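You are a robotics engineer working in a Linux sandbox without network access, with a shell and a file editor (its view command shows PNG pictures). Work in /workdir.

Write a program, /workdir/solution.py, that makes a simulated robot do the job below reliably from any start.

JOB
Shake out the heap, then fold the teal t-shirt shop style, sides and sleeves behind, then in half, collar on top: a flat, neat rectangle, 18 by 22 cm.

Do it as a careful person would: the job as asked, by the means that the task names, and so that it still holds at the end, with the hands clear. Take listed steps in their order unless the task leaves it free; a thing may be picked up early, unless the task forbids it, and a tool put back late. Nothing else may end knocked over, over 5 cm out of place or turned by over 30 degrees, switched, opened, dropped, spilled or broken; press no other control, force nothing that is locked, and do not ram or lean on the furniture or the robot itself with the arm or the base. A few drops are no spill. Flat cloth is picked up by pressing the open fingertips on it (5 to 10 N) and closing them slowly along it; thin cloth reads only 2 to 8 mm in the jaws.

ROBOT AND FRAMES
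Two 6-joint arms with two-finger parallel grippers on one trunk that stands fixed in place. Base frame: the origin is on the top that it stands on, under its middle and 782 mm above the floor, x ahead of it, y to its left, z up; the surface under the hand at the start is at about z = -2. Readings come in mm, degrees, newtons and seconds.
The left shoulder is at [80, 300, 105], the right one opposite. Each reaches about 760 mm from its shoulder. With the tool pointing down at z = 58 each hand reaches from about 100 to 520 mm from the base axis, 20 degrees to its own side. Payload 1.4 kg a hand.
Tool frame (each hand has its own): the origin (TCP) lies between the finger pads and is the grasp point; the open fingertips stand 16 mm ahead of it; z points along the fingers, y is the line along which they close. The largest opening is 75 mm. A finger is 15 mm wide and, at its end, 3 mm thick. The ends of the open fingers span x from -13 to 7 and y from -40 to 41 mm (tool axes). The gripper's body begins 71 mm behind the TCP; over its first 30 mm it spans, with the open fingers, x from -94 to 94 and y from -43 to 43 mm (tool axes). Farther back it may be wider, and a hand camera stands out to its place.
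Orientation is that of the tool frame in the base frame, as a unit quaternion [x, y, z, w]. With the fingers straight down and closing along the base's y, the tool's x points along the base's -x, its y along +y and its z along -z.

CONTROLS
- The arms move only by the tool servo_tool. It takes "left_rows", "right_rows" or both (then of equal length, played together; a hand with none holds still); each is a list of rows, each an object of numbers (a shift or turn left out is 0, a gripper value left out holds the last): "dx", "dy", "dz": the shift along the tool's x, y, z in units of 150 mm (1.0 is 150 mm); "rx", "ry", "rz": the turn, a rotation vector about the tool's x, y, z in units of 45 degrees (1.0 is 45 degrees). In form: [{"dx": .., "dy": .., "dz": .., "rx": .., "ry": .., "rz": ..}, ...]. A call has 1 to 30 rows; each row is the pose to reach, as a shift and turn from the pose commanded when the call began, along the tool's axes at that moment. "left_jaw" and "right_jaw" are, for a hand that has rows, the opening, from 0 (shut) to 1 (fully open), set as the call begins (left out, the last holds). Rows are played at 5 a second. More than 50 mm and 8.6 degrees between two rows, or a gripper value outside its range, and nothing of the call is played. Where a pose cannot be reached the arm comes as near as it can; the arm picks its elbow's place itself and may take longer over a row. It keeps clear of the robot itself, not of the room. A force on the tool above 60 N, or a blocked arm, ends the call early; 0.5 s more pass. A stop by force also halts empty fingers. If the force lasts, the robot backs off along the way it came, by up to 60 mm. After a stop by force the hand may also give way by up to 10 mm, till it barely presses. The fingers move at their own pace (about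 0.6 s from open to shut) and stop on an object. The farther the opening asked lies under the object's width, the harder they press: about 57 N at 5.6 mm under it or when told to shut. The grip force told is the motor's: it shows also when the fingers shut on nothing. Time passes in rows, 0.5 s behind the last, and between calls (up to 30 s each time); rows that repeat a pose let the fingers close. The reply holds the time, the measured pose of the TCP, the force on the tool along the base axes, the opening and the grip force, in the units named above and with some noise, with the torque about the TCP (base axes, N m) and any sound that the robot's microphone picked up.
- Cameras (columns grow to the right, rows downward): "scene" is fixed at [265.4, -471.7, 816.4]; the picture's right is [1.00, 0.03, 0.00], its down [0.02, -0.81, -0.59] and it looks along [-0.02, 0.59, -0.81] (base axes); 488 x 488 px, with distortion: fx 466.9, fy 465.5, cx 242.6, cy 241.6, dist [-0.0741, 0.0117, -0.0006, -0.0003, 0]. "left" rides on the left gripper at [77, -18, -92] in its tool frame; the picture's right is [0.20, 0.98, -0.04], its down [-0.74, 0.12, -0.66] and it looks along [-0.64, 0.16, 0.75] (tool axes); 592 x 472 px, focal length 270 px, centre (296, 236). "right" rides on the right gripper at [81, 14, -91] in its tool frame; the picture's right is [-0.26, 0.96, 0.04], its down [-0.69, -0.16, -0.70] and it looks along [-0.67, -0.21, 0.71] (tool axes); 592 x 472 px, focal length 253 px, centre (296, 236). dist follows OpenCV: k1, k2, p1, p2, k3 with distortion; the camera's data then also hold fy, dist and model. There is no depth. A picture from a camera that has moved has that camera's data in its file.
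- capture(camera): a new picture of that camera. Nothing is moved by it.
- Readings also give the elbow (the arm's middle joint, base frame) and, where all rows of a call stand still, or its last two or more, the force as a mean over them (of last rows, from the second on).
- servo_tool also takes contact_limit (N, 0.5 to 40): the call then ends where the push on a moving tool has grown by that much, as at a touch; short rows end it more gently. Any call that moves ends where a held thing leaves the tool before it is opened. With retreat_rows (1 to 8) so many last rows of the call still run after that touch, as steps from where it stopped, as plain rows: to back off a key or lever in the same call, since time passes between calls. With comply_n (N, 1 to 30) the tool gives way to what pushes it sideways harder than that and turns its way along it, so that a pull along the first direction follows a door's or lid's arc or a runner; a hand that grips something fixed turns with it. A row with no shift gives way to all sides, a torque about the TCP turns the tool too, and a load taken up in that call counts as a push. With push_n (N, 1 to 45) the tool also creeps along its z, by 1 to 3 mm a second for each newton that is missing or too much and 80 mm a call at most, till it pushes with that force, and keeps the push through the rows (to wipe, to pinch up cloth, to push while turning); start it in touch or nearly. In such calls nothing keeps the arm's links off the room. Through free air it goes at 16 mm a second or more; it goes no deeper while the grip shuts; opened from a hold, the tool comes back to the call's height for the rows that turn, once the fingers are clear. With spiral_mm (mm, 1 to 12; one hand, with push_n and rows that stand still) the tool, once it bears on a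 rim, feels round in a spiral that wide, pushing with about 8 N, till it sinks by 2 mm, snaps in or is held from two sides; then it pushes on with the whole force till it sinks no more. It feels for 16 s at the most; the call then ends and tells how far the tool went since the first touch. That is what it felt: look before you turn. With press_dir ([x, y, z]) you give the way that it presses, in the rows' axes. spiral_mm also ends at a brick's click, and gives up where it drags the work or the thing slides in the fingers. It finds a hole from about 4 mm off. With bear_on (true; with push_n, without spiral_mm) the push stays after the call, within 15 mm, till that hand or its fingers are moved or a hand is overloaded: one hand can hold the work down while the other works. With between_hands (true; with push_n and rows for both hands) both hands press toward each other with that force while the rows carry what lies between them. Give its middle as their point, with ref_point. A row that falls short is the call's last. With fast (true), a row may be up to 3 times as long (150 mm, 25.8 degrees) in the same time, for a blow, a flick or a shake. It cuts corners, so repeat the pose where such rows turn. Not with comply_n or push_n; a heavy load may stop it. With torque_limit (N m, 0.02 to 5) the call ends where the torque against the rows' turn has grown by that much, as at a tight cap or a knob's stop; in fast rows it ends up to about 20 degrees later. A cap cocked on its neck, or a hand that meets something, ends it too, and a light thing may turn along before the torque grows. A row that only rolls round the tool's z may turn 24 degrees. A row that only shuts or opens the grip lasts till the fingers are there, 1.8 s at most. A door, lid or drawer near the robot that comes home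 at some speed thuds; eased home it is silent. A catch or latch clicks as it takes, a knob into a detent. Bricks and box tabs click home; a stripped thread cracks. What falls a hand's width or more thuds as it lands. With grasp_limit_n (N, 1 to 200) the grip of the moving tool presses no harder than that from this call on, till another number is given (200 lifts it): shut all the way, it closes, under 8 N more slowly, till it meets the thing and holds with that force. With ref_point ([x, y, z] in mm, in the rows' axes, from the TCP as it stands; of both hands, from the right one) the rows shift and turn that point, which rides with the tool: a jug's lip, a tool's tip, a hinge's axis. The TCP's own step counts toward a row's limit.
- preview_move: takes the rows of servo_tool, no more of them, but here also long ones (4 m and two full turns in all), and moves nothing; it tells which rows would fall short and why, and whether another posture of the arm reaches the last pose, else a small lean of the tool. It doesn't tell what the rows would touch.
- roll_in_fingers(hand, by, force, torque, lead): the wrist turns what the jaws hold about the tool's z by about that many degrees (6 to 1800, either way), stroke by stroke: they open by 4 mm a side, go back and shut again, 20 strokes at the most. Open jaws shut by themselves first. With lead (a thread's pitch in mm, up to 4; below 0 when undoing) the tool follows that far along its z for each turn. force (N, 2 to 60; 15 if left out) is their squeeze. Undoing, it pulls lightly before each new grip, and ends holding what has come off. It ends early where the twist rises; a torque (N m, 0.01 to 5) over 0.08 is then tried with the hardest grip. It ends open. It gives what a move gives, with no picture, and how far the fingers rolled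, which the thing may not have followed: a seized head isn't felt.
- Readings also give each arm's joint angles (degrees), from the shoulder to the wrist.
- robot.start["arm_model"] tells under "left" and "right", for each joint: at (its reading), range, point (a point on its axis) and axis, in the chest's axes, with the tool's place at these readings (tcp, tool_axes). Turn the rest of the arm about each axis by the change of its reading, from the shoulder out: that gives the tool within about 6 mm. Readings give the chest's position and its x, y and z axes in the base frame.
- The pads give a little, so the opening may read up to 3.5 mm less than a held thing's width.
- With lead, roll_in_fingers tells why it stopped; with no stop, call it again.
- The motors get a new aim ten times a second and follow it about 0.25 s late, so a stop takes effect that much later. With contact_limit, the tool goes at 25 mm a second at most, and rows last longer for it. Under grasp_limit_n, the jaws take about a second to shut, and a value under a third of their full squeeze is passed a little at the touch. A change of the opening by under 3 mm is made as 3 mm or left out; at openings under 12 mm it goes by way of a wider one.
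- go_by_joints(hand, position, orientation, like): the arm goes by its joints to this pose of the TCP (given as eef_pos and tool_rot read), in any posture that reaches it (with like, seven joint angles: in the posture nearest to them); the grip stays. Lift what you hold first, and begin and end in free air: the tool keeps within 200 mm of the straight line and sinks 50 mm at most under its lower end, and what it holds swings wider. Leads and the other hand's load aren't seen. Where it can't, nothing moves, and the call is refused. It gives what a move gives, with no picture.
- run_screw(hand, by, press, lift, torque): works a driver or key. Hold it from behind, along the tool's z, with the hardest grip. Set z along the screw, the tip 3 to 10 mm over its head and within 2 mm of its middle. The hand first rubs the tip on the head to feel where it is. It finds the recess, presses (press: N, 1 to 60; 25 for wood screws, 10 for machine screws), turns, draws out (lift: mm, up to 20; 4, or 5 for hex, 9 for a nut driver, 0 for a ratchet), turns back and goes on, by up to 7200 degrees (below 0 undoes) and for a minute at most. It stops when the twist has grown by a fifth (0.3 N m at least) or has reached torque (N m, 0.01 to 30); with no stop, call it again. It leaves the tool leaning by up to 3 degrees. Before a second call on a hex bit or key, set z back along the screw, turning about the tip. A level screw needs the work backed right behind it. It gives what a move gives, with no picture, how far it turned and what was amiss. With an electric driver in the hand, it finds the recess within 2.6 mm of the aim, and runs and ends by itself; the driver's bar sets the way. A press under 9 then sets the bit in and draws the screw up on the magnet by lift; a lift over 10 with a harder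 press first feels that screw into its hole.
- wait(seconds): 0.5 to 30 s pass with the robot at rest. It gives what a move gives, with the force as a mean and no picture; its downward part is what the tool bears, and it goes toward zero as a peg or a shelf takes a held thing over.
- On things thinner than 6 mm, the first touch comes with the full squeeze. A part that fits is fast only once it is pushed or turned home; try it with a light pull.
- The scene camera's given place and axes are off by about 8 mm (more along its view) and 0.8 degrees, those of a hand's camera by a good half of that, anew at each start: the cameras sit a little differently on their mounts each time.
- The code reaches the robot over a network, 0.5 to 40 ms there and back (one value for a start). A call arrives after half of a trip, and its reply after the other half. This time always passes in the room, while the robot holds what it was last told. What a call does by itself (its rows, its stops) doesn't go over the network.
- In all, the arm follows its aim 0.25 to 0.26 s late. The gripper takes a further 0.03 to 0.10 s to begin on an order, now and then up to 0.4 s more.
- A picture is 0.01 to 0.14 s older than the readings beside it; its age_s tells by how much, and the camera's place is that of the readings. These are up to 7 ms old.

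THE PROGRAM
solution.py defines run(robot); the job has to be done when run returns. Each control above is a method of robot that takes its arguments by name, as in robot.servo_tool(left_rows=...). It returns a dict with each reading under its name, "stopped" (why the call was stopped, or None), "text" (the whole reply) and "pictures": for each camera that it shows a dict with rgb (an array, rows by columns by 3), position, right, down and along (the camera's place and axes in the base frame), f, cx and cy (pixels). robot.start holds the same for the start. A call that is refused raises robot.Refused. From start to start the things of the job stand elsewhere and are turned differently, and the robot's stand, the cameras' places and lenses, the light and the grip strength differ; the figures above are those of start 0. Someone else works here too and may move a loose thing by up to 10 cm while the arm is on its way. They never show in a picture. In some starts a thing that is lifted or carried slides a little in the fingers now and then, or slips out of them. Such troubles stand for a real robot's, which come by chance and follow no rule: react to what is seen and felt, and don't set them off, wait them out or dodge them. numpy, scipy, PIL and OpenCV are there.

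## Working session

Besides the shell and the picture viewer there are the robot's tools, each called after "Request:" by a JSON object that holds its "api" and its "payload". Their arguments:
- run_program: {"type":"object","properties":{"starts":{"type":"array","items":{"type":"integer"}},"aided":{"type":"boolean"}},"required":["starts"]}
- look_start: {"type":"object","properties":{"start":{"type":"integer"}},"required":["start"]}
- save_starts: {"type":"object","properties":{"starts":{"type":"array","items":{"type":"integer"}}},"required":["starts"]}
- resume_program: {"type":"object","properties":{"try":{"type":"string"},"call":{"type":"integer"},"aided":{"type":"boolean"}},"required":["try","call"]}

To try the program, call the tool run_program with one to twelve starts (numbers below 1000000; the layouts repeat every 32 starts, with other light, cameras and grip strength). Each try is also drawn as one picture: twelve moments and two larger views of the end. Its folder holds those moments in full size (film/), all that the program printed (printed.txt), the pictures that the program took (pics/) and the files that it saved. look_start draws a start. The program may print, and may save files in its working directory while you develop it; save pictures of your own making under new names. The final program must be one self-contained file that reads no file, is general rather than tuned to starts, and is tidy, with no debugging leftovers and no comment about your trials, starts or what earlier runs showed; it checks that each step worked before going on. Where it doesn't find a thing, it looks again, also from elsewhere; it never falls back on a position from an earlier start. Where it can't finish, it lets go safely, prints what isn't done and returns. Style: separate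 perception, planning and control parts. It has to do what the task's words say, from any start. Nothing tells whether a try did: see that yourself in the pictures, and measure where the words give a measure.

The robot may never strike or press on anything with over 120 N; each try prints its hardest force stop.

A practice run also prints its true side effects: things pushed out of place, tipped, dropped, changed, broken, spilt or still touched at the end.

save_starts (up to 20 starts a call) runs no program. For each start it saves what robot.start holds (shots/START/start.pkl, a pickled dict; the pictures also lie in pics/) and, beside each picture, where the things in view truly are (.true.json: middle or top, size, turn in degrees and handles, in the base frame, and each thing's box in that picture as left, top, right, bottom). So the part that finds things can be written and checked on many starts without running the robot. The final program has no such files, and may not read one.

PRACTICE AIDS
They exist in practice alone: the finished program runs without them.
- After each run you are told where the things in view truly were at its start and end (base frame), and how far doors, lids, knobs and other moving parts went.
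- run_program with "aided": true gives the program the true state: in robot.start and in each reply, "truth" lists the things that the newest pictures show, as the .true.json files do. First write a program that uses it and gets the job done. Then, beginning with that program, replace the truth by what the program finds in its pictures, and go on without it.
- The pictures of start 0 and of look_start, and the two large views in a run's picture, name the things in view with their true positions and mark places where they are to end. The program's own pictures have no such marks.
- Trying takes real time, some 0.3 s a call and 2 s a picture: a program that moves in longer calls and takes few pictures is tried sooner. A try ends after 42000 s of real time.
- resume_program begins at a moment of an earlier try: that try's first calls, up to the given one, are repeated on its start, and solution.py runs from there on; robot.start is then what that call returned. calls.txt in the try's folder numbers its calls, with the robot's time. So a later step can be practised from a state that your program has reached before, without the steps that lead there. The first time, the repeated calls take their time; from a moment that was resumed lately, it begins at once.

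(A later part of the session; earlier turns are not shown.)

```bash
cd /workdir; cat src/32_grips.py src/35_places.py src/38_choice.py
```

```text
# ======================================================================================================
# Planning: grips
# ======================================================================================================

MOST_TURN, MOST_TWIST = np.radians(112), np.radians(45)
NARROW, WIDE = 26.0, 44.0
# What a hand is to do: its path, the line along which its jaws should close, by how many degrees they may
# miss that line, and how far they open.
Track = collections.namedtuple("Track", "path closing slack opening", defaults=[90, NARROW])


def waypoints(places, heights, yaws=0.0):
    """Rows of a path: the fingertips' place, their height over the table, and the hand's turn."""
    return np.c_[places, np.broadcast_to(heights, len(places)), np.broadcast_to(yaws, len(places))]


def is_uncrossed(tracks):
    return abs(wrap(heading(tracks["left"].path[0] - tracks["right"].path[0]) - np.pi / 2)) < MOST_TURN


def assignments(tracks):
    """The ways to give two tracks to the hands, the more natural one first."""
    tracks = sorted(tracks, key=lambda track: -track.path[0, 1])
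    return filter(is_uncrossed, (dict(zip(HANDS, order)) for order in (tracks, tracks[::-1])))


def grips_for(space, ground, hand, track):
    """Grips at the start of a track, with costs that grow where the hand has to twist on the way."""
    for cost, grip in space.pinches(hand, track.path[0, :2], track.closing, track.slack):
        if ground.is_bare(grip.xy + np.outer([-0.5, 0.5], grip.axes[:2, 1]) * track.opening):
            with contextlib.suppress(Setback):
                reached = space.arms[hand].pose(space.along(hand, grip, track.path[-1]))[1]
                twist = turn_between(reached, rz(track.path[-1, 3]) @ grip.axes)
                if twist < MOST_TWIST:
                    yield cost + 2 * twist, grip


def grip_choices(space, ground, tracks):
    """Grips for the hands in `tracks` with which the arms keep apart along their paths, best first."""
    @functools.cache
    def sweep(hand, k):
        grip, path = options[hand][k][1], tracks[hand].path
        with contextlib.suppress(Setback):
            return [space.arms[hand].balls(space.along(hand, grip, point))
                    for point in (path[-1], np.r_[grip.xy, HOVER, 0], *path[:-1:5])]
        return None

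    options = {hand: list(grips_for(space, ground, hand, track)) for hand, track in tracks.items()}
    costs = functools.reduce(np.add.outer, (np.array([cost for cost, _ in found]) for found in options.values()))
    for choice in zip(*np.unravel_index(np.argsort(costs, None), costs.shape)) if costs.size else ():
        sweeps = list(map(sweep, tracks, choice))
        if all(sweeps) and (len(sweeps) == 1 or all(gap_between(a, b) > ARM_GAP + 3 for a, b in zip(*sweeps))):
            yield {hand: options[hand][k][1] for hand, k in zip(tracks, choice)}


# ======================================================================================================
# Planning: where the shirt is laid
# ======================================================================================================

HEADINGS = np.arange(-180, 180, 5)
GRID_ROWS = np.array(list(itertools.product(HEADINGS, range(220, 441, 10), range(-90, 211, 10))), float)
GRID = Layout(GRID_ROWS[:, 1:], np.radians(GRID_ROWS[:, 0]))
SHAKE_SPOT = np.array([310.0, 20.0])


def excess(value, limit, tolerance):
    return np.maximum((value - limit) / tolerance, 0) ** 2


def jointly(*costs):
    return np.sqrt(sum(cost ** 2 for cost in costs))


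def best_layouts(costs):
    """From costs over the grid, the cheapest layout of each heading with its cost."""
    for rows in np.split(np.arange(len(costs)), len(HEADINGS)):
        k = rows[costs[rows].argmin()]
        yield costs[k], Layout(GRID.middle[k], GRID.hemward[k])


def cheapest(items, count=None):
    """The things of (cost, thing) pairs in the order of their costs."""
    return [thing for _, thing in sorted(items, key=lambda item: item[0])[:count]]


class Ground:
    """Rates how badly places and layouts suit lying cloth, a pinch or a passing hand; 1 is about the limit."""

    def __init__(self, cloth):
        self.to_others = distance_to(cloth.others) - distance_to(~cloth.others)
        self.to_standing = distance_to(cloth.standing)
        to_mast = np.hypot(MAP_X, MAP_Y)
        self.roomy_side = 1 if np.sum(MAP_Y[cloth.others]) <= 0 else -1
        reach = {hand: np.hypot(MAP_X - arm.base[0], MAP_Y - arm.base[1]) for hand, arm in NOMINAL.items()}
        self.lying = (excess(to_mast, 95, -30) + sum(excess(r, 125, -45) for r in reach.values())
                      + excess(MAP_X, 570, 60) + excess(MAP_X, 70, -50) + excess(np.abs(MAP_Y), 350, 35)
                      + excess(self.to_standing, 55, -25))
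        self.passing, self.pinch = {}, {}
        for hand, arm in NOMINAL.items():
            past_mast = (arm.base[0] * SIDE[hand] * -MAP_Y + abs(arm.base[1]) * MAP_X) / np.maximum(reach[hand], 1)
            self.passing[hand] = jointly(excess(reach[hand], 235, -60), excess(reach[hand], 450, 230),
                                         excess(reach[OTHER[hand]], 230, -110), excess(to_mast, 200, -100),
                                         excess(past_mast, 150, -80), excess(np.abs(MAP_Y), 260, 70),
                                         excess(self.to_standing, 110, -50))
            self.pinch[hand] = jointly(self.passing[hand], excess(reach[hand], 480, 150), excess(self.to_others, 80, -52))

    def is_bare(self, fingers):
        return sample(self.to_others, fingers).min() > 15

    def covered(self, points, layouts=GRID):
        """A measure of how much of a shape lies on other things."""
        return np.mean([np.maximum(25 - sample(self.to_others, layouts.place(point)), 0) for point in points], 0) / 12

    @staticmethod
    def worst(image, points, layouts=GRID):
        return np.max([sample(image, layouts.place(point)) for point in points], 0)

    @staticmethod
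    def pair(images, points, layouts=GRID):
        """The cost of the left hand at the first point of the pattern while the right hand is at the second."""
        places = dict(zip(HANDS, map(layouts.place, points)))
        costs = [sample(images[hand], places[hand]) for hand in HANDS]
        outs = {hand: places[hand] - NOMINAL[hand].base[:2] for hand in HANDS}
        for hand, other in OTHER.items():
            wrist = places[other] - 80 * outs[other] / norm(outs[other])[..., None] - NOMINAL[hand].base[:2]
            way, length = outs[hand].T / norm(outs[hand]), norm(outs[hand]) - 80
            aside, beyond = -SIDE[hand] * np.sum(wrist.T * across(way), 0), np.sum(wrist.T * way, 0) - length
            costs.append(excess(np.where(beyond > 0, np.hypot(aside, beyond), aside), 240, -150))
        return jointly(*costs)


class Hold:
    """Both hands carry the shirt. The hold's frame has x forward and the left hand on its y axis."""

    def __init__(self, space, grips, cloth_middle):
        self.space, self.grips = space, grips
        line = grips["left"].xy - grips["right"].xy
        self.middle, self.span = grips["right"].xy + line / 2, norm(line)
        self.turn = wrap(heading(line) - np.pi / 2)
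        self.axes = {hand: rz(-self.turn) @ grips[hand].axes for hand in HANDS}
        self.cloth_side = np.sign((cloth_middle - self.middle) @ bearing(self.turn))

    def at(self, middle, height, turn=0.0, slack=0.0, flip=0.0):
        """Joints of both arms. With `flip` 1 the jaws' line is mirrored, as when the shirt is turned over."""
        sideways = across(bearing(turn)) * (self.span - slack) / 2
        for apart in np.radians([0, 8, 16, 24, 32]):
            joints = {hand: self.space.over(hand, middle + SIDE[hand] * sideways, rz(turn) @ rx(-SIDE[hand] * apart)
                                            @ rz(-2 * flip * wrap(heading(axes[:, 1]), np.pi / 2)) @ axes, height)
                      for hand, axes in self.axes.items()}
            if self.space.gap(joints) > ARM_GAP + 3:
                return joints
        raise Setback("the arms would meet")

    def flips(self, lay):
        return float(self.cloth_side == lay.sense)

    def aloft(self, lay, ahead=0.0, slack=10.0):
        """Where the shirt hangs free to be shaken."""
        return self.at(SHAKE_SPOT + (ahead, 0), max(lay.depth + 80, 430), 0.0, slack, self.flips(lay) / 2)

    def lifting(self, lay):
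        return [self.at(self.middle + share * (SHAKE_SPOT - self.middle), height, (1 - share) * self.turn, 10 * share,
                        share * self.flips(lay) / 2) for share, height in ((0.2, 70), (0.5, 160), (0.8, 280))] + [self.aloft(lay)]

    def shaking(self, lay):
        fore, back, rest = (self.aloft(lay, ahead) for ahead in (55, -55, 0))
        return [fore, fore, back, back] * 3 + [rest] * 3

    def widen(self, lay, by=15.0):
        """Widens the hold, if the shirt can still be shaken then."""
        self.span += by
        with contextlib.suppress(Setback):
            if self.span < 540 and self.shaking(lay):
                return True
        self.span -= by
        return False

    def can_lift(self, lay):
        with contextlib.suppress(Setback):
            start = self.space.stations(self.grips, 10)
            return self.space.is_clear(start, self.space.route(start, self.lifting(lay) + self.shaking(lay)[:3]))
        return False

    def way_down(self, lay):
        """Rows from aloft to the start of a lay, those of the lay, and whether it swings; None if there is no way."""
        with contextlib.suppress(Setback):
            space, start = self.space, self.aloft(lay)
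            first, swing, rest = lay.legs(self)
            lead, rows = space.route(start, [first]), space.route(first, swing, pace=3)
            rows += space.route(rows[-1] if rows else first, rest)
            if space.is_clear(start, lead + rows):
                return lead, rows, bool(swing)
        return None


class Lay:
    """The path that lays a hanging shirt down: it ends with the hold's middle at `end`, going along `way`."""

    # Rows of a swing, as (ahead of its turning point, above the height at which the shirt just touches).
    SWING = np.array([(230, 75), (115, 75), (0, 65), (0, 45), (15, -35), (55, -150), (110, -235)])

    def __init__(self, layout, held, shape):
        left, right = layout.place(held)
        self.layout, self.end, self.turn = layout, (left + right) / 2, wrap(heading(left - right) - np.pi / 2)
        ahead = (layout.place(shape) - self.end) @ bearing(self.turn)
        self.sense = -np.sign(ahead.mean())
        self.way, self.depth = self.sense * bearing(self.turn), np.abs(ahead).max()

    def legs(self, hold):
        """The station to start from, those of the swing (none where there is room to drag), and the slow ones."""
        def station(back, height, share=0.5):
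            return hold.at(self.end - back * self.way, height, self.turn, flip=share * hold.flips(self))

        landing = [station(75, 50, 1), station(0, 10, 1)]
        for back in np.arange(self.depth + 20, self.depth - 150, -15):
            try:
                if back >= self.depth - 10:
                    return (station(back, self.depth + 45), [],
                            [station(back - 10, self.depth - 10), station(back / 2, self.depth / 2 - 15)] + landing)
                swing = [station(back - ahead, self.depth + above * min(1, self.depth / 425))
                         for ahead, above in self.SWING]
                return swing[0], swing[1:], landing
            except Setback:
                continue
        raise Setback("there is no room to lay the shirt down")


# ======================================================================================================
# Planning: where to take the shirt in order to spread it
# ======================================================================================================

OTHER_SIDE = np.array([-1.0, 1.0])
SHOULDER_HOLD = NECK_SIDE + 0.7 * (SHOULDER_END - NECK_SIDE)
# Edges by which the open shirt can be held: the points in the left and right hand, and how untidily it then falls.
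Edge = collections.namedtuple("Edge", "name points roughness")
EDGES = (Edge("hem", np.array([HEM_CORNER, HEM_CORNER * OTHER_SIDE]), 0.5),
         Edge("shoulders", np.array([SHOULDER_HOLD, SHOULDER_HOLD * OTHER_SIDE]), 0.0),
         Edge("side", np.array([HEM_CORNER, SHOULDER_END]), 4.0),
         Edge("side", np.array([SHOULDER_END, HEM_CORNER]), 4.0))
Move = collections.namedtuple("Move", "name grips lays")


def laying_cost(ground, held, shape):
    """The cost, over the grid, of laying down a shape that hangs from two of its points."""
    forward = -across(unit(held[0] - held[1]))
    depth = max((shape - held[0]) @ forward, key=abs)
    is_away, turn = depth < 0, heading((forward @ GRID.axes).T)
    hands = [ground.pair(ground.passing, held + share * depth * forward) for share in (0, 0.88)]
    return (jointly(ground.worst(ground.lying, shape), *hands) * 1.5 + 0.3 * turn ** 2
            + 0.6 * is_away + (2.5 if is_away else 0.3) * ground.covered(shape))


class Outlook:
    """For each way to hold the open shirt, the lays that lead soonest to a layout in which it can be folded.

    `mirror` (1, -1) tells whether an edge's points are mirrored as seen from above; `face` is 1 for face down.
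    """

    def __init__(self, ground):
        self.points = {(k, mirror): edge.points * (mirror, 1) for k, edge in enumerate(EDGES) for mirror in (1, -1)}
        self.put = {way: laying_cost(ground, points, PATTERN_EDGE[::10]) for way, points in self.points.items()}
        self.ready, self.onward = folding_cost(ground), {1: np.inf, -1: np.inf}
        take = {way: 1 + 0.15 * EDGES[way[0]].roughness + np.expm1(2.5 * np.minimum(ground.pair(ground.pinch, points), 3))
                for way, points in self.points.items()}
        for _ in range(3):
            self.onward = {face: np.min([take[way] + self.value(way, face) for way in take], 0) for face in (1, -1)}

    def _costs(self, way, face):
        k, mirror = way
        for flip in (1, -1):
            rest = self.onward[face * flip]
            if face * flip == 1:
                rest = np.minimum(rest, 2 * self.ready + EDGES[k].roughness)
            yield self.points[k, mirror * flip], self.put[k, mirror * flip] + rest

    def value(self, way, face):
        return min(costs.min() for _, costs in self._costs(way, face))

    def lays(self, way, face):
        found = [(cost, (layout, held)) for held, costs in self._costs(way, face) for cost, layout in best_layouts(costs)]
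        return [Lay(layout, held, PATTERN) for layout, held in cheapest(found, 10)]


class Spreader:
    """Chooses the next way to take and lay the shirt, from what is seen of it and the moves made before."""

    def __init__(self, space, cloth, history=(), last_held=()):
        self.space, self.cloth, self.history, self.last_held = space, cloth, history, last_held
        self.ground, self.match = Ground(cloth), Match(cloth)

    def moves(self):
        """All feasible moves, the most promising first."""
        yield from self._pattern_moves()
        by_ends = self._by_tips("ends", self.cloth.ends(), 270)
        if "end" in self.history[-1:] and self.cloth.area < 0.42 * PATTERN_AREA:
            yield from by_ends
        if len(self.last_held) == 2 or self.cloth.area > 0.42 * PATTERN_AREA:
            for tips in self._neighbouring_corners():
                yield from self._by_tips("corners", tips, 410)
        if "end" in self.history[-1:]:
            yield from by_ends
        yield from self._draws()

    def _repeats(self, name):
        return len(list(itertools.takewhile(name.__eq__, reversed(self.history)))) ** 2

    def _track(self, tip):
        inward = self.cloth.inward(tip)
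        return Track(waypoints([tip + 14 * inward], 0), across(inward), opening=WIDE)

    def _novelty(self, xy):
        """How far places lie from the line along which the shirt was held last."""
        if not self.last_held:
            return np.full(np.shape(xy)[:-1], 100.0)
        return cKDTree(np.linspace(self.last_held[0], self.last_held[-1], 40)).query(xy)[0]

    def _draws(self):
        """One-handed lifts by the place that hung lowest, or else by one that is easy to get at."""
        outline = self.cloth.outline
        merit = self._novelty(outline) if self.last_held else -0.3 * norm(outline - SHAKE_SPOT)
        costs = {hand: 60 * sample(self.ground.pinch[hand], outline) - merit for hand in HANDS}
        tried = {hand: [] for hand in HANDS}
        for _, k, hand in sorted((costs[hand][k], k, hand) for hand in HANDS for k in range(len(outline))):
            if all(norm(outline[k] - xy) > 30 for xy in tried[hand]):
                tried[hand].append(outline[k])
                for grips in itertools.islice(grip_choices(self.space, self.ground, {hand: self._track(outline[k])}), 1):
                    yield Move("end" if self.last_held else "heap", grips, [])

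    def _neighbouring_corners(self):
        """Pairs of sharp corners, not both held before, with about a hem's length of straight edge between them."""
        pairs, edge = [], cKDTree(self.cloth.outline)
        hull = cv2.convexHull(self.cloth.outline.astype(np.float32))
        corners = [(tip, angle) for tip, angle in self.cloth.corners() if cv2.pointPolygonTest(hull, tuple(tip), True) < 8]
        for (a, angle_a), (b, angle_b) in itertools.combinations(corners, 2):
            novelty = self._novelty(np.array([a, b])).max()
            if 170 < norm(a - b) < 400 and novelty > 45:
                bulge = edge.query(np.linspace(a, b, 20))[0].mean()
                pairs.append((angle_a + angle_b + bulge / 15 + abs(norm(a - b) - 300) / 120 - novelty / 150, (a, b)))
        return cheapest(pairs, 4)

    def _by_tips(self, name, tips, depth):
        ground, half = self.ground, norm(tips[0] - tips[1]) / 2 + 20
        shape = np.array([(-half, 0), (half, 0), (100, depth), (-100, depth)])
        costs = laying_cost(ground, shape[:2], evenly(shape, 40)) + ground.pair(ground.pinch, shape[:2])
        if depth < 300:
            costs = costs + ground.worst(np.minimum(*ground.pinch.values()), shape[2:])
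        lays = [Lay(layout, shape[:2], shape) for layout in cheapest(best_layouts(costs), 8)]
        moves = (move for tracks in assignments(map(self._track, tips)) for move in self._held(name, tracks, lays))
        yield from itertools.islice(moves, 1)

    def _pattern_moves(self):
        """Holds by hem, shoulders or a side, where the shirt's shape shows them."""
        match, options = self.match, []
        if not (match.is_open or match.hem_shows()):
            return
        outlook, face = Outlook(self.ground), -1 if match.face_up else 1
        for way, points in outlook.points.items():
            edge = EDGES[way[0]]
            tips = [match.edge_at(point, point[1] == 0) for point in points]
            miss = norm(match.layout.place(points) - tips).max()
            if miss < 110 and (match.is_open or edge.name == "hem"):
                cost = (outlook.value(way, face) + 0.15 * edge.roughness + 0.5 * self._repeats(edge.name)
                        + max(miss - 10, 0) / (30 if edge.name == "hem" else 12))
                options.append((cost, (edge.name, way, tips)))
        for name, way, tips in cheapest(options):
            tracks = {hand: track._replace(closing=across(track.closing)) if point[1] > 0 else track
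                      for hand, track, point in zip(HANDS, map(self._track, tips), outlook.points[way])}
            if is_uncrossed(tracks):
                yield from self._held(name, tracks, outlook.lays(way, face))

    def _held(self, name, tracks, lays):
        """The move, if there is one, that takes the shirt with both hands and makes one of the lays."""
        for grips in itertools.islice(grip_choices(self.space, self.ground, tracks), 0, 9, 4):
            hold = Hold(self.space, grips, self.cloth.middle)
            for k, lay in enumerate(lays if hold.can_lift(lays[0]) else ()):
                if hold.way_down(lay):
                    yield Move(name, grips, lays[k:])
                    return
```

```bash
cd /workdir; cat src/39_folds.py src/40_control.py
```

```text
# ======================================================================================================
# Planning: folds
# ======================================================================================================

HEM_GRIP, SHOULDER_GRIP, COLLAR_GRIP = np.array([[153.0, 18], [147, 378], [68, 416]])
# Places of the two hands, in the pattern, where they pinch and where they pass in a side's fold and in the last one.
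SIDE_FOLD = np.array([(HEM_GRIP + (15, 0), CUFF_HIGH), (HEM_GRIP, SHOULDER_GRIP)]), np.array([((26, 18), (-45, 306))])
HALF_FOLD = np.array([((95, 465), (-95, 465))]), np.array([((72, 50), (-72, 50))])
PACKET_EDGE = evenly(np.array([(-CREASE, 0), (CREASE, 0), (CREASE, FOLDED_LENGTH), (-CREASE, FOLDED_LENGTH)]), 60)
Gesture = collections.namedtuple("Gesture", "name tracks side", defaults=[0])


def reach_cost(ground, layouts, fold, side=1):
    """How hard it is for the hands to get to the places of a fold."""
    stages = [(images, points * (side, 1)) for images, places in zip((ground.pinch, ground.passing), fold) for points in places]
    return np.min([np.max([ground.pair(images, points[::order], layouts) for images, points in stages], 0)
                   for order in (1, -1)], 0)


def folding_cost(ground, folded=(), layouts=GRID, later=0.3):
    """How badly layouts suit the next fold and, with less weight, the one after it.

    Both hands can get at either side of a shirt that lies aslant, so its hem should point toward the roomy side.
    """
    sides = np.sort([reach_cost(ground, layouts, SIDE_FOLD, side) for side in (1, -1) if side not in folded], 0)
    costs = [*sides, reach_cost(ground, layouts, HALF_FOLD), 0.0]
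    shape, slant = shape_with(folded)[::10], np.degrees(wrap(layouts.hemward)) * ground.roomy_side
    return (jointly(costs[0], ground.worst(ground.lying, shape, layouts)) + later * np.sqrt(costs[1])
            + 0.2 * ground.covered(shape, layouts) + 0.5 * ground.covered(PACKET_EDGE, layouts)
            + excess(np.abs(slant - 42), 12, 25))


def arc(taken, start, end, arch, landing):
    """The path that draws pinched cloth out to `start` and carries it over to `end`."""
    share = np.linspace(0, 1, 19)
    places = start + np.outer(1 - np.cos(share * np.pi), end - start) / 2
    heights = 8 + (landing - 8) * share + arch * norm(end - start) / 2 * np.sin(share * np.pi)
    return np.vstack([waypoints([taken], 10), waypoints(places, heights)])


class Stroke:
    """A gesture with its grips: both hands take the lying cloth, move along paths, and slip off it."""

    def __init__(self, space, gesture, grips, tracks):
        self.space, self.name, self.side, self.grips = space, gesture.name, gesture.side, grips
        self.paths = {hand: track.path for hand, track in tracks.items()}
        onward = unit(np.diff(self.paths["left"][-2:, :2], axis=0)[0]) * (self.name != "slide")
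        self.exit = [self._station(-1, further * onward, dict.fromkeys(HANDS, -rise))
                     for further, rise in ((8, 1), (20, 8), (22, 60))]

    def stations(self, depths=dict.fromkeys(HANDS, 0.0)):
        return [self._station(k, (0, 0), depths) for k in range(len(self.paths["left"]))]

    def _station(self, k, shift, depths):
        return {hand: self.space.along(hand, self.grips[hand], path[k] + np.r_[shift, -depths[hand], 0])
                for hand, path in self.paths.items()}

    @classmethod
    def plan(cls, space, ground, gesture):
        """The stroke that makes a gesture, or None where the arms cannot."""
        if min(sample(ground.to_standing, track.path).min() for track in gesture.tracks) < 50:
            return None
        for tracks in assignments(gesture.tracks):
            for grips in itertools.islice(grip_choices(space, ground, tracks), 15):
                with contextlib.suppress(Setback):
                    stroke, above = cls(space, gesture, grips, tracks), space.stations(grips, HOVER)
                    if space.is_clear(above, space.route(above, [space.stations(grips, -8)] + stroke.stations() + stroke.exit)):
                        return stroke
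        return None


class Folder:
    """Plans the strokes that fold a shirt which lies flat and face down. `freed` lists sleeves shaken free."""

    # A side's path that frees a tucked sleeve, as (inward, up): it is shaken, laid in and drawn out again.
    FREEING = np.array([(0, 10), (-5, 12), (18, 50), (65, 110)] + [(95, 150), (130, 150)] * 3
                       + [(95, 150), (60, 118), (55, 105), (52, 95), (85, 60), (105, 35), (112, 20), (85, 20), (60, 20),
                          (30, 16), (8, 12), (-10, 8)], float)
    # Cloth that the crease and the pinch use up, at the hem, the sleeve and the collar.
    HEM_USE, SLEEVE_USE, COLLAR_USE = 30.0, 50.0, 25.0

    def __init__(self, space, match, freed=()):
        self.space, self.match, self.freed = space, match, freed
        self.cloth, self.layout, self.ground = match.cloth, match.layout, Ground(match.cloth)

    def next_stroke(self):
        """The next step of the folding, or a slide to where it can be made, or None."""
        sides = sorted({1, -1} - set(self.match.folded),
                       key=lambda side: reach_cost(self.ground, self.layout, SIDE_FOLD, side) - (side in self.freed))
        gestures = [self._fold_side(side) if self._is_free(side) else self._free_sleeve(side) for side in sides]
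        gestures = gestures or [self._fold_in_half()]
        return self._first(gestures) or self._first(
            slide for slide, target in self._slides() if self._first(self._moved(each, target) for each in gestures))

    def _first(self, gestures):
        return next(filter(None, (Stroke.plan(self.space, self.ground, gesture) for gesture in gestures)), None)

    def _is_free(self, side):
        times = self.freed.count(side)
        return times > 1 or self.match.sleeve_tip(side, 55 if times else 25) is not None

    def _hem_grip(self, side):
        return self.match.edge_at((HEM_GRIP + (17, 0)) * (side, 1)) - 3 * side * self.layout.axes[0]

    def _free_sleeve(self, side):
        inward = -side * self.layout.axes[0]
        edge = self.match.edge_at((SHOULDER_GRIP + (3, 7)) * (side, 1))
        closing = self.cloth.inward(edge)
        shifts, heights = np.outer(self.FREEING[:, 0], inward), self.FREEING[:, 1]
        return Gesture("free", [Track(waypoints(self._hem_grip(side) + shifts, heights), inward),
                                Track(waypoints(edge + 6 * closing + shifts, heights), closing)], side)

    def _fold_side(self, side):
        """Folds a side in by hem corner and sleeve, so that its crease runs parallel to the other side's."""
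        layout, match = self.layout, self.match
        inward, creases = -side * layout.axes[0], np.full(2, CREASE)
        if match.folded:
            creases = np.clip(2 * CREASE - layout.scale * match.crease_at(-side, [15, 306]), CREASE - 18, CREASE + 18)
        hem = self._hem_grip(side)
        hem_flap = (layout.middle - hem) @ inward + 3 - creases[0]
        tip = match.sleeve_tip(side)
        edge = match.edge_at((290 * side, 310)) if tip is None else layout.place(tip)
        drawn_out = edge - 5 * inward if tip is None else layout.place(CUFF_HIGH * (side, 1))
        sleeve_flap = (layout.middle - drawn_out) @ inward - creases[1]
        paths = (arc(hem, hem - 6 * inward, hem + (2 * hem_flap - self.HEM_USE - 6) * inward, 1.1, 10),
                 arc(edge + 7 * self.cloth.inward(edge), drawn_out,
                     drawn_out + (2 * sleeve_flap - self.SLEEVE_USE) * inward, 0.8, 14))
        return Gesture("fold", [Track(path, inward) for path in paths], side)

    def _fold_in_half(self):
        hemward = -self.layout.axes[1]
        u, v = self.layout.local(self.cloth.outline).T
        hem, top = (self.cloth.outline @ hemward)[[np.argmin(np.abs(u) + np.abs(v)), np.argmax(v)]]
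        tracks = []
        for side in (1, -1):
            taken = self.cloth.outline[np.argmin(np.abs(u - side * COLLAR_GRIP[0]) + 1e3 * (v < 300))] + 4 * hemward
            start = taken + 4 * side * self.layout.axes[0]
            travel = hem + top - 2 * taken @ hemward - self.COLLAR_USE
            tracks.append(Track(arc(taken, start, start + travel * hemward, 0.6, 20), hemward, 45))
        return Gesture("halve", tracks)

    def _moved(self, gesture, target):
        """A gesture as it would be if the shirt lay at another layout."""
        turn = self.layout.axes.T @ target.axes
        return gesture._replace(tracks=[
            track._replace(path=np.c_[target.middle + (track.path[:, :2] - self.layout.middle) @ turn, track.path[:, 2:]],
                           closing=track.closing @ turn) for track in gesture.tracks])

    def _slides(self):
        """Gestures that press on the leading edge and draw the shirt along the table, with where it lies then."""
        layout, folded = self.layout, self.match.folded
        left, right = (side * (55 if side in folded else 126) for side in (1, -1))
        corners = np.array([(left, 35), (left, 365), (right, 365), (right, 35), (left, 35)])
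        edges = [corners[k:k + 2] for k in range(4)] if len(folded) < 2 else [corners[:2] * (0, 1)]
        need, options = folding_cost(self.ground, folded), []
        for edge in edges:
            outward = -across(unit((edge[1] - edge[0]) @ layout.axes))
            starts = np.array(sorted(layout.place(edge), key=lambda xy: -xy[1]))
            points = PATTERN_MIDDLE + (starts - layout.middle) @ layout.axes.T
            costs = jointly(need, self.ground.pair(self.ground.pinch, points))
            for start, point in zip(starts, points):
                shift = GRID.place(point) - start
                costs = costs + norm(shift) / 1200 + (len(folded) < 2) * excess(0.7 * norm(shift) - shift @ outward, 0, 25)
            options += [(cost, (starts, points, target)) for cost, target in best_layouts(costs)
                        if cost < 2.5 and abs(wrap(target.hemward - layout.hemward)) < np.radians(32)]
        for starts, points, target in cheapest(options, 8):
            yaws = np.linspace(0, wrap(target.hemward - layout.hemward), 12)
            yield Gesture("slide", [Track(waypoints(np.linspace(start, end, len(yaws)), 0, yaws), layout.axes[1])
                                    for start, end in zip(starts, target.place(points))]), target


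# ======================================================================================================
# Control
# ======================================================================================================

ROW_KEYS = ("dx", "dy", "dz", "rx", "ry", "rz")
LOOKOUT = (-14, -18, 82, 85, 30, -112)
SURVEY = ((-15, -20, 105, 85, 0, -30), (5, 0, 80, 85, 30, -85), (-10, 10, 58, 85, 20, -112))
VIEWPOINTS = (LOOKOUT, (0, 8, 58, 85, 15, -100), (8, -12, 72, 85, 0, -70), (-25, -10, 75, 85, 10, -112))


class Rig:
    """Moves the arms and takes pictures; keeps track of what is commanded."""

    def __init__(self, robot):
        self.robot = robot
        self.reading = robot.start
        self.calibration = Calibration()
        self.space = Space(self.calibration)
        self.joints = {hand: NOMINAL[hand].read(self.reading) for hand in HANDS}
        self.jaws = {hand: 1.0 for hand in HANDS}
        self.is_adrift = True
        self.cloth = None

    def pose(self, hand):
        return self.space.arms[hand].pose(self.joints[hand])

    def place(self, hand):
        return self.pose(hand)[0]

    def width(self, hand):
        return self.reading[hand + "_width"]

    def lag(self, hand):
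        """How far the tool rests off its command."""
        return np.array(self.reading[hand + "_eef_pos"]) - NOMINAL[hand].pose(self.joints[hand])[0]

    def holds(self, hand):
        return self.jaws[hand] == 0 and self.width(hand) > 0.6

    def view(self, camera):
        picture = self.robot.capture(camera=camera)["pictures"][camera]
        return self.calibration.correct(View(camera, picture, self.reading))

    def anchor(self):
        """Commands the present postures as absolute poses, since rows only count from what was commanded last."""
        for hand in HANDS if self.is_adrift else ():
            place, axes = NOMINAL[hand].pose(self.joints[hand])
            self.reading = self.robot.go_by_joints(hand=hand, position=place.tolist(),
                                                   orientation=Rotation.from_matrix(axes).as_quat().tolist())
        self.is_adrift = False

    def play(self, rows, jaws=None, **options):
        jaws = jaws or {}
        self.jaws.update(jaws)
        for first in range(0, len(rows), 30):
            batch, call = rows[first:first + 30], dict(options)
            moving = [hand for hand in HANDS if hand in jaws or any(row[hand] is not self.joints[hand] for row in batch)]
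            for hand in moving or HANDS:
                origin, frame = NOMINAL[hand].pose(self.joints[hand])
                steps = [np.r_[frame.T @ (place - origin) / 150, Rotation.from_matrix(frame.T @ axes).as_rotvec(True) / 45]
                         for place, axes in (NOMINAL[hand].pose(row[hand]) for row in batch)]
                call[hand + "_rows"] = [dict(zip(ROW_KEYS, np.round(step, 6).tolist())) for step in steps]
                if hand in jaws:
                    call[hand + "_jaw"] = jaws[hand]
            self.reading = self.robot.servo_tool(**call)
            self.joints = dict(batch[-1])
            if self.reading["stopped"] or "out of reach" in self.reading["text"]:
                self.joints = {hand: NOMINAL[hand].read(self.reading) for hand in HANDS}
                self.is_adrift = True
                raise Setback("a move ended early")

    def follow(self, rows, jaws=None, fast=False):
        if not self.space.is_clear(self.joints, rows):
            raise Setback("the way is not clear")
        self.play(rows, jaws, **({"fast": True} if fast else {}))

    def move(self, *stations, jaws=None, straight=True, pace=1.0):
        self.follow(self.space.route(self.joints, stations, straight, pace), jaws, pace > 1)

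    def travel(self, goal, jaws=None):
        self.play(self.space.passage(self.joints, goal), jaws, fast=True)

    def pause(self, seconds):
        self.reading = self.robot.wait(seconds=seconds)

    def set_jaws(self, jaws):
        self.play([self.joints], jaws)

    def views_from(self, degrees, shut=True):
        self.travel({hand: posture(hand, degrees) for hand in HANDS}, dict.fromkeys(HANDS, 0.0) if shut else None)
        return [self.view(hand) for hand in HANDS]

    def calibrate(self):
        self.anchor()
        views = [view for degrees in SURVEY + (LOOKOUT,) for view in self.views_from(degrees)] + [self.view("scene")]
        if not self.calibration.fit(views):
            raise Setback("the cameras could not be calibrated")
        self.space = Space(self.calibration)

    def look(self):
        """Looks at the table with both hands' cameras, from further places while the shirt's edge is partly hidden."""
        self.anchor()
        views = []
        for degrees in VIEWPOINTS:
            views += self.views_from(degrees, shut=bool(views))
            cloth = Cloth(views, self.space.table, self.cloth)
            if len(views) > 2 and cloth.fully_seen():
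                break
        if cloth.area < 0.08 * PATTERN_AREA:
            raise Setback("the shirt is not in sight")
        self.cloth = cloth
        return cloth
```

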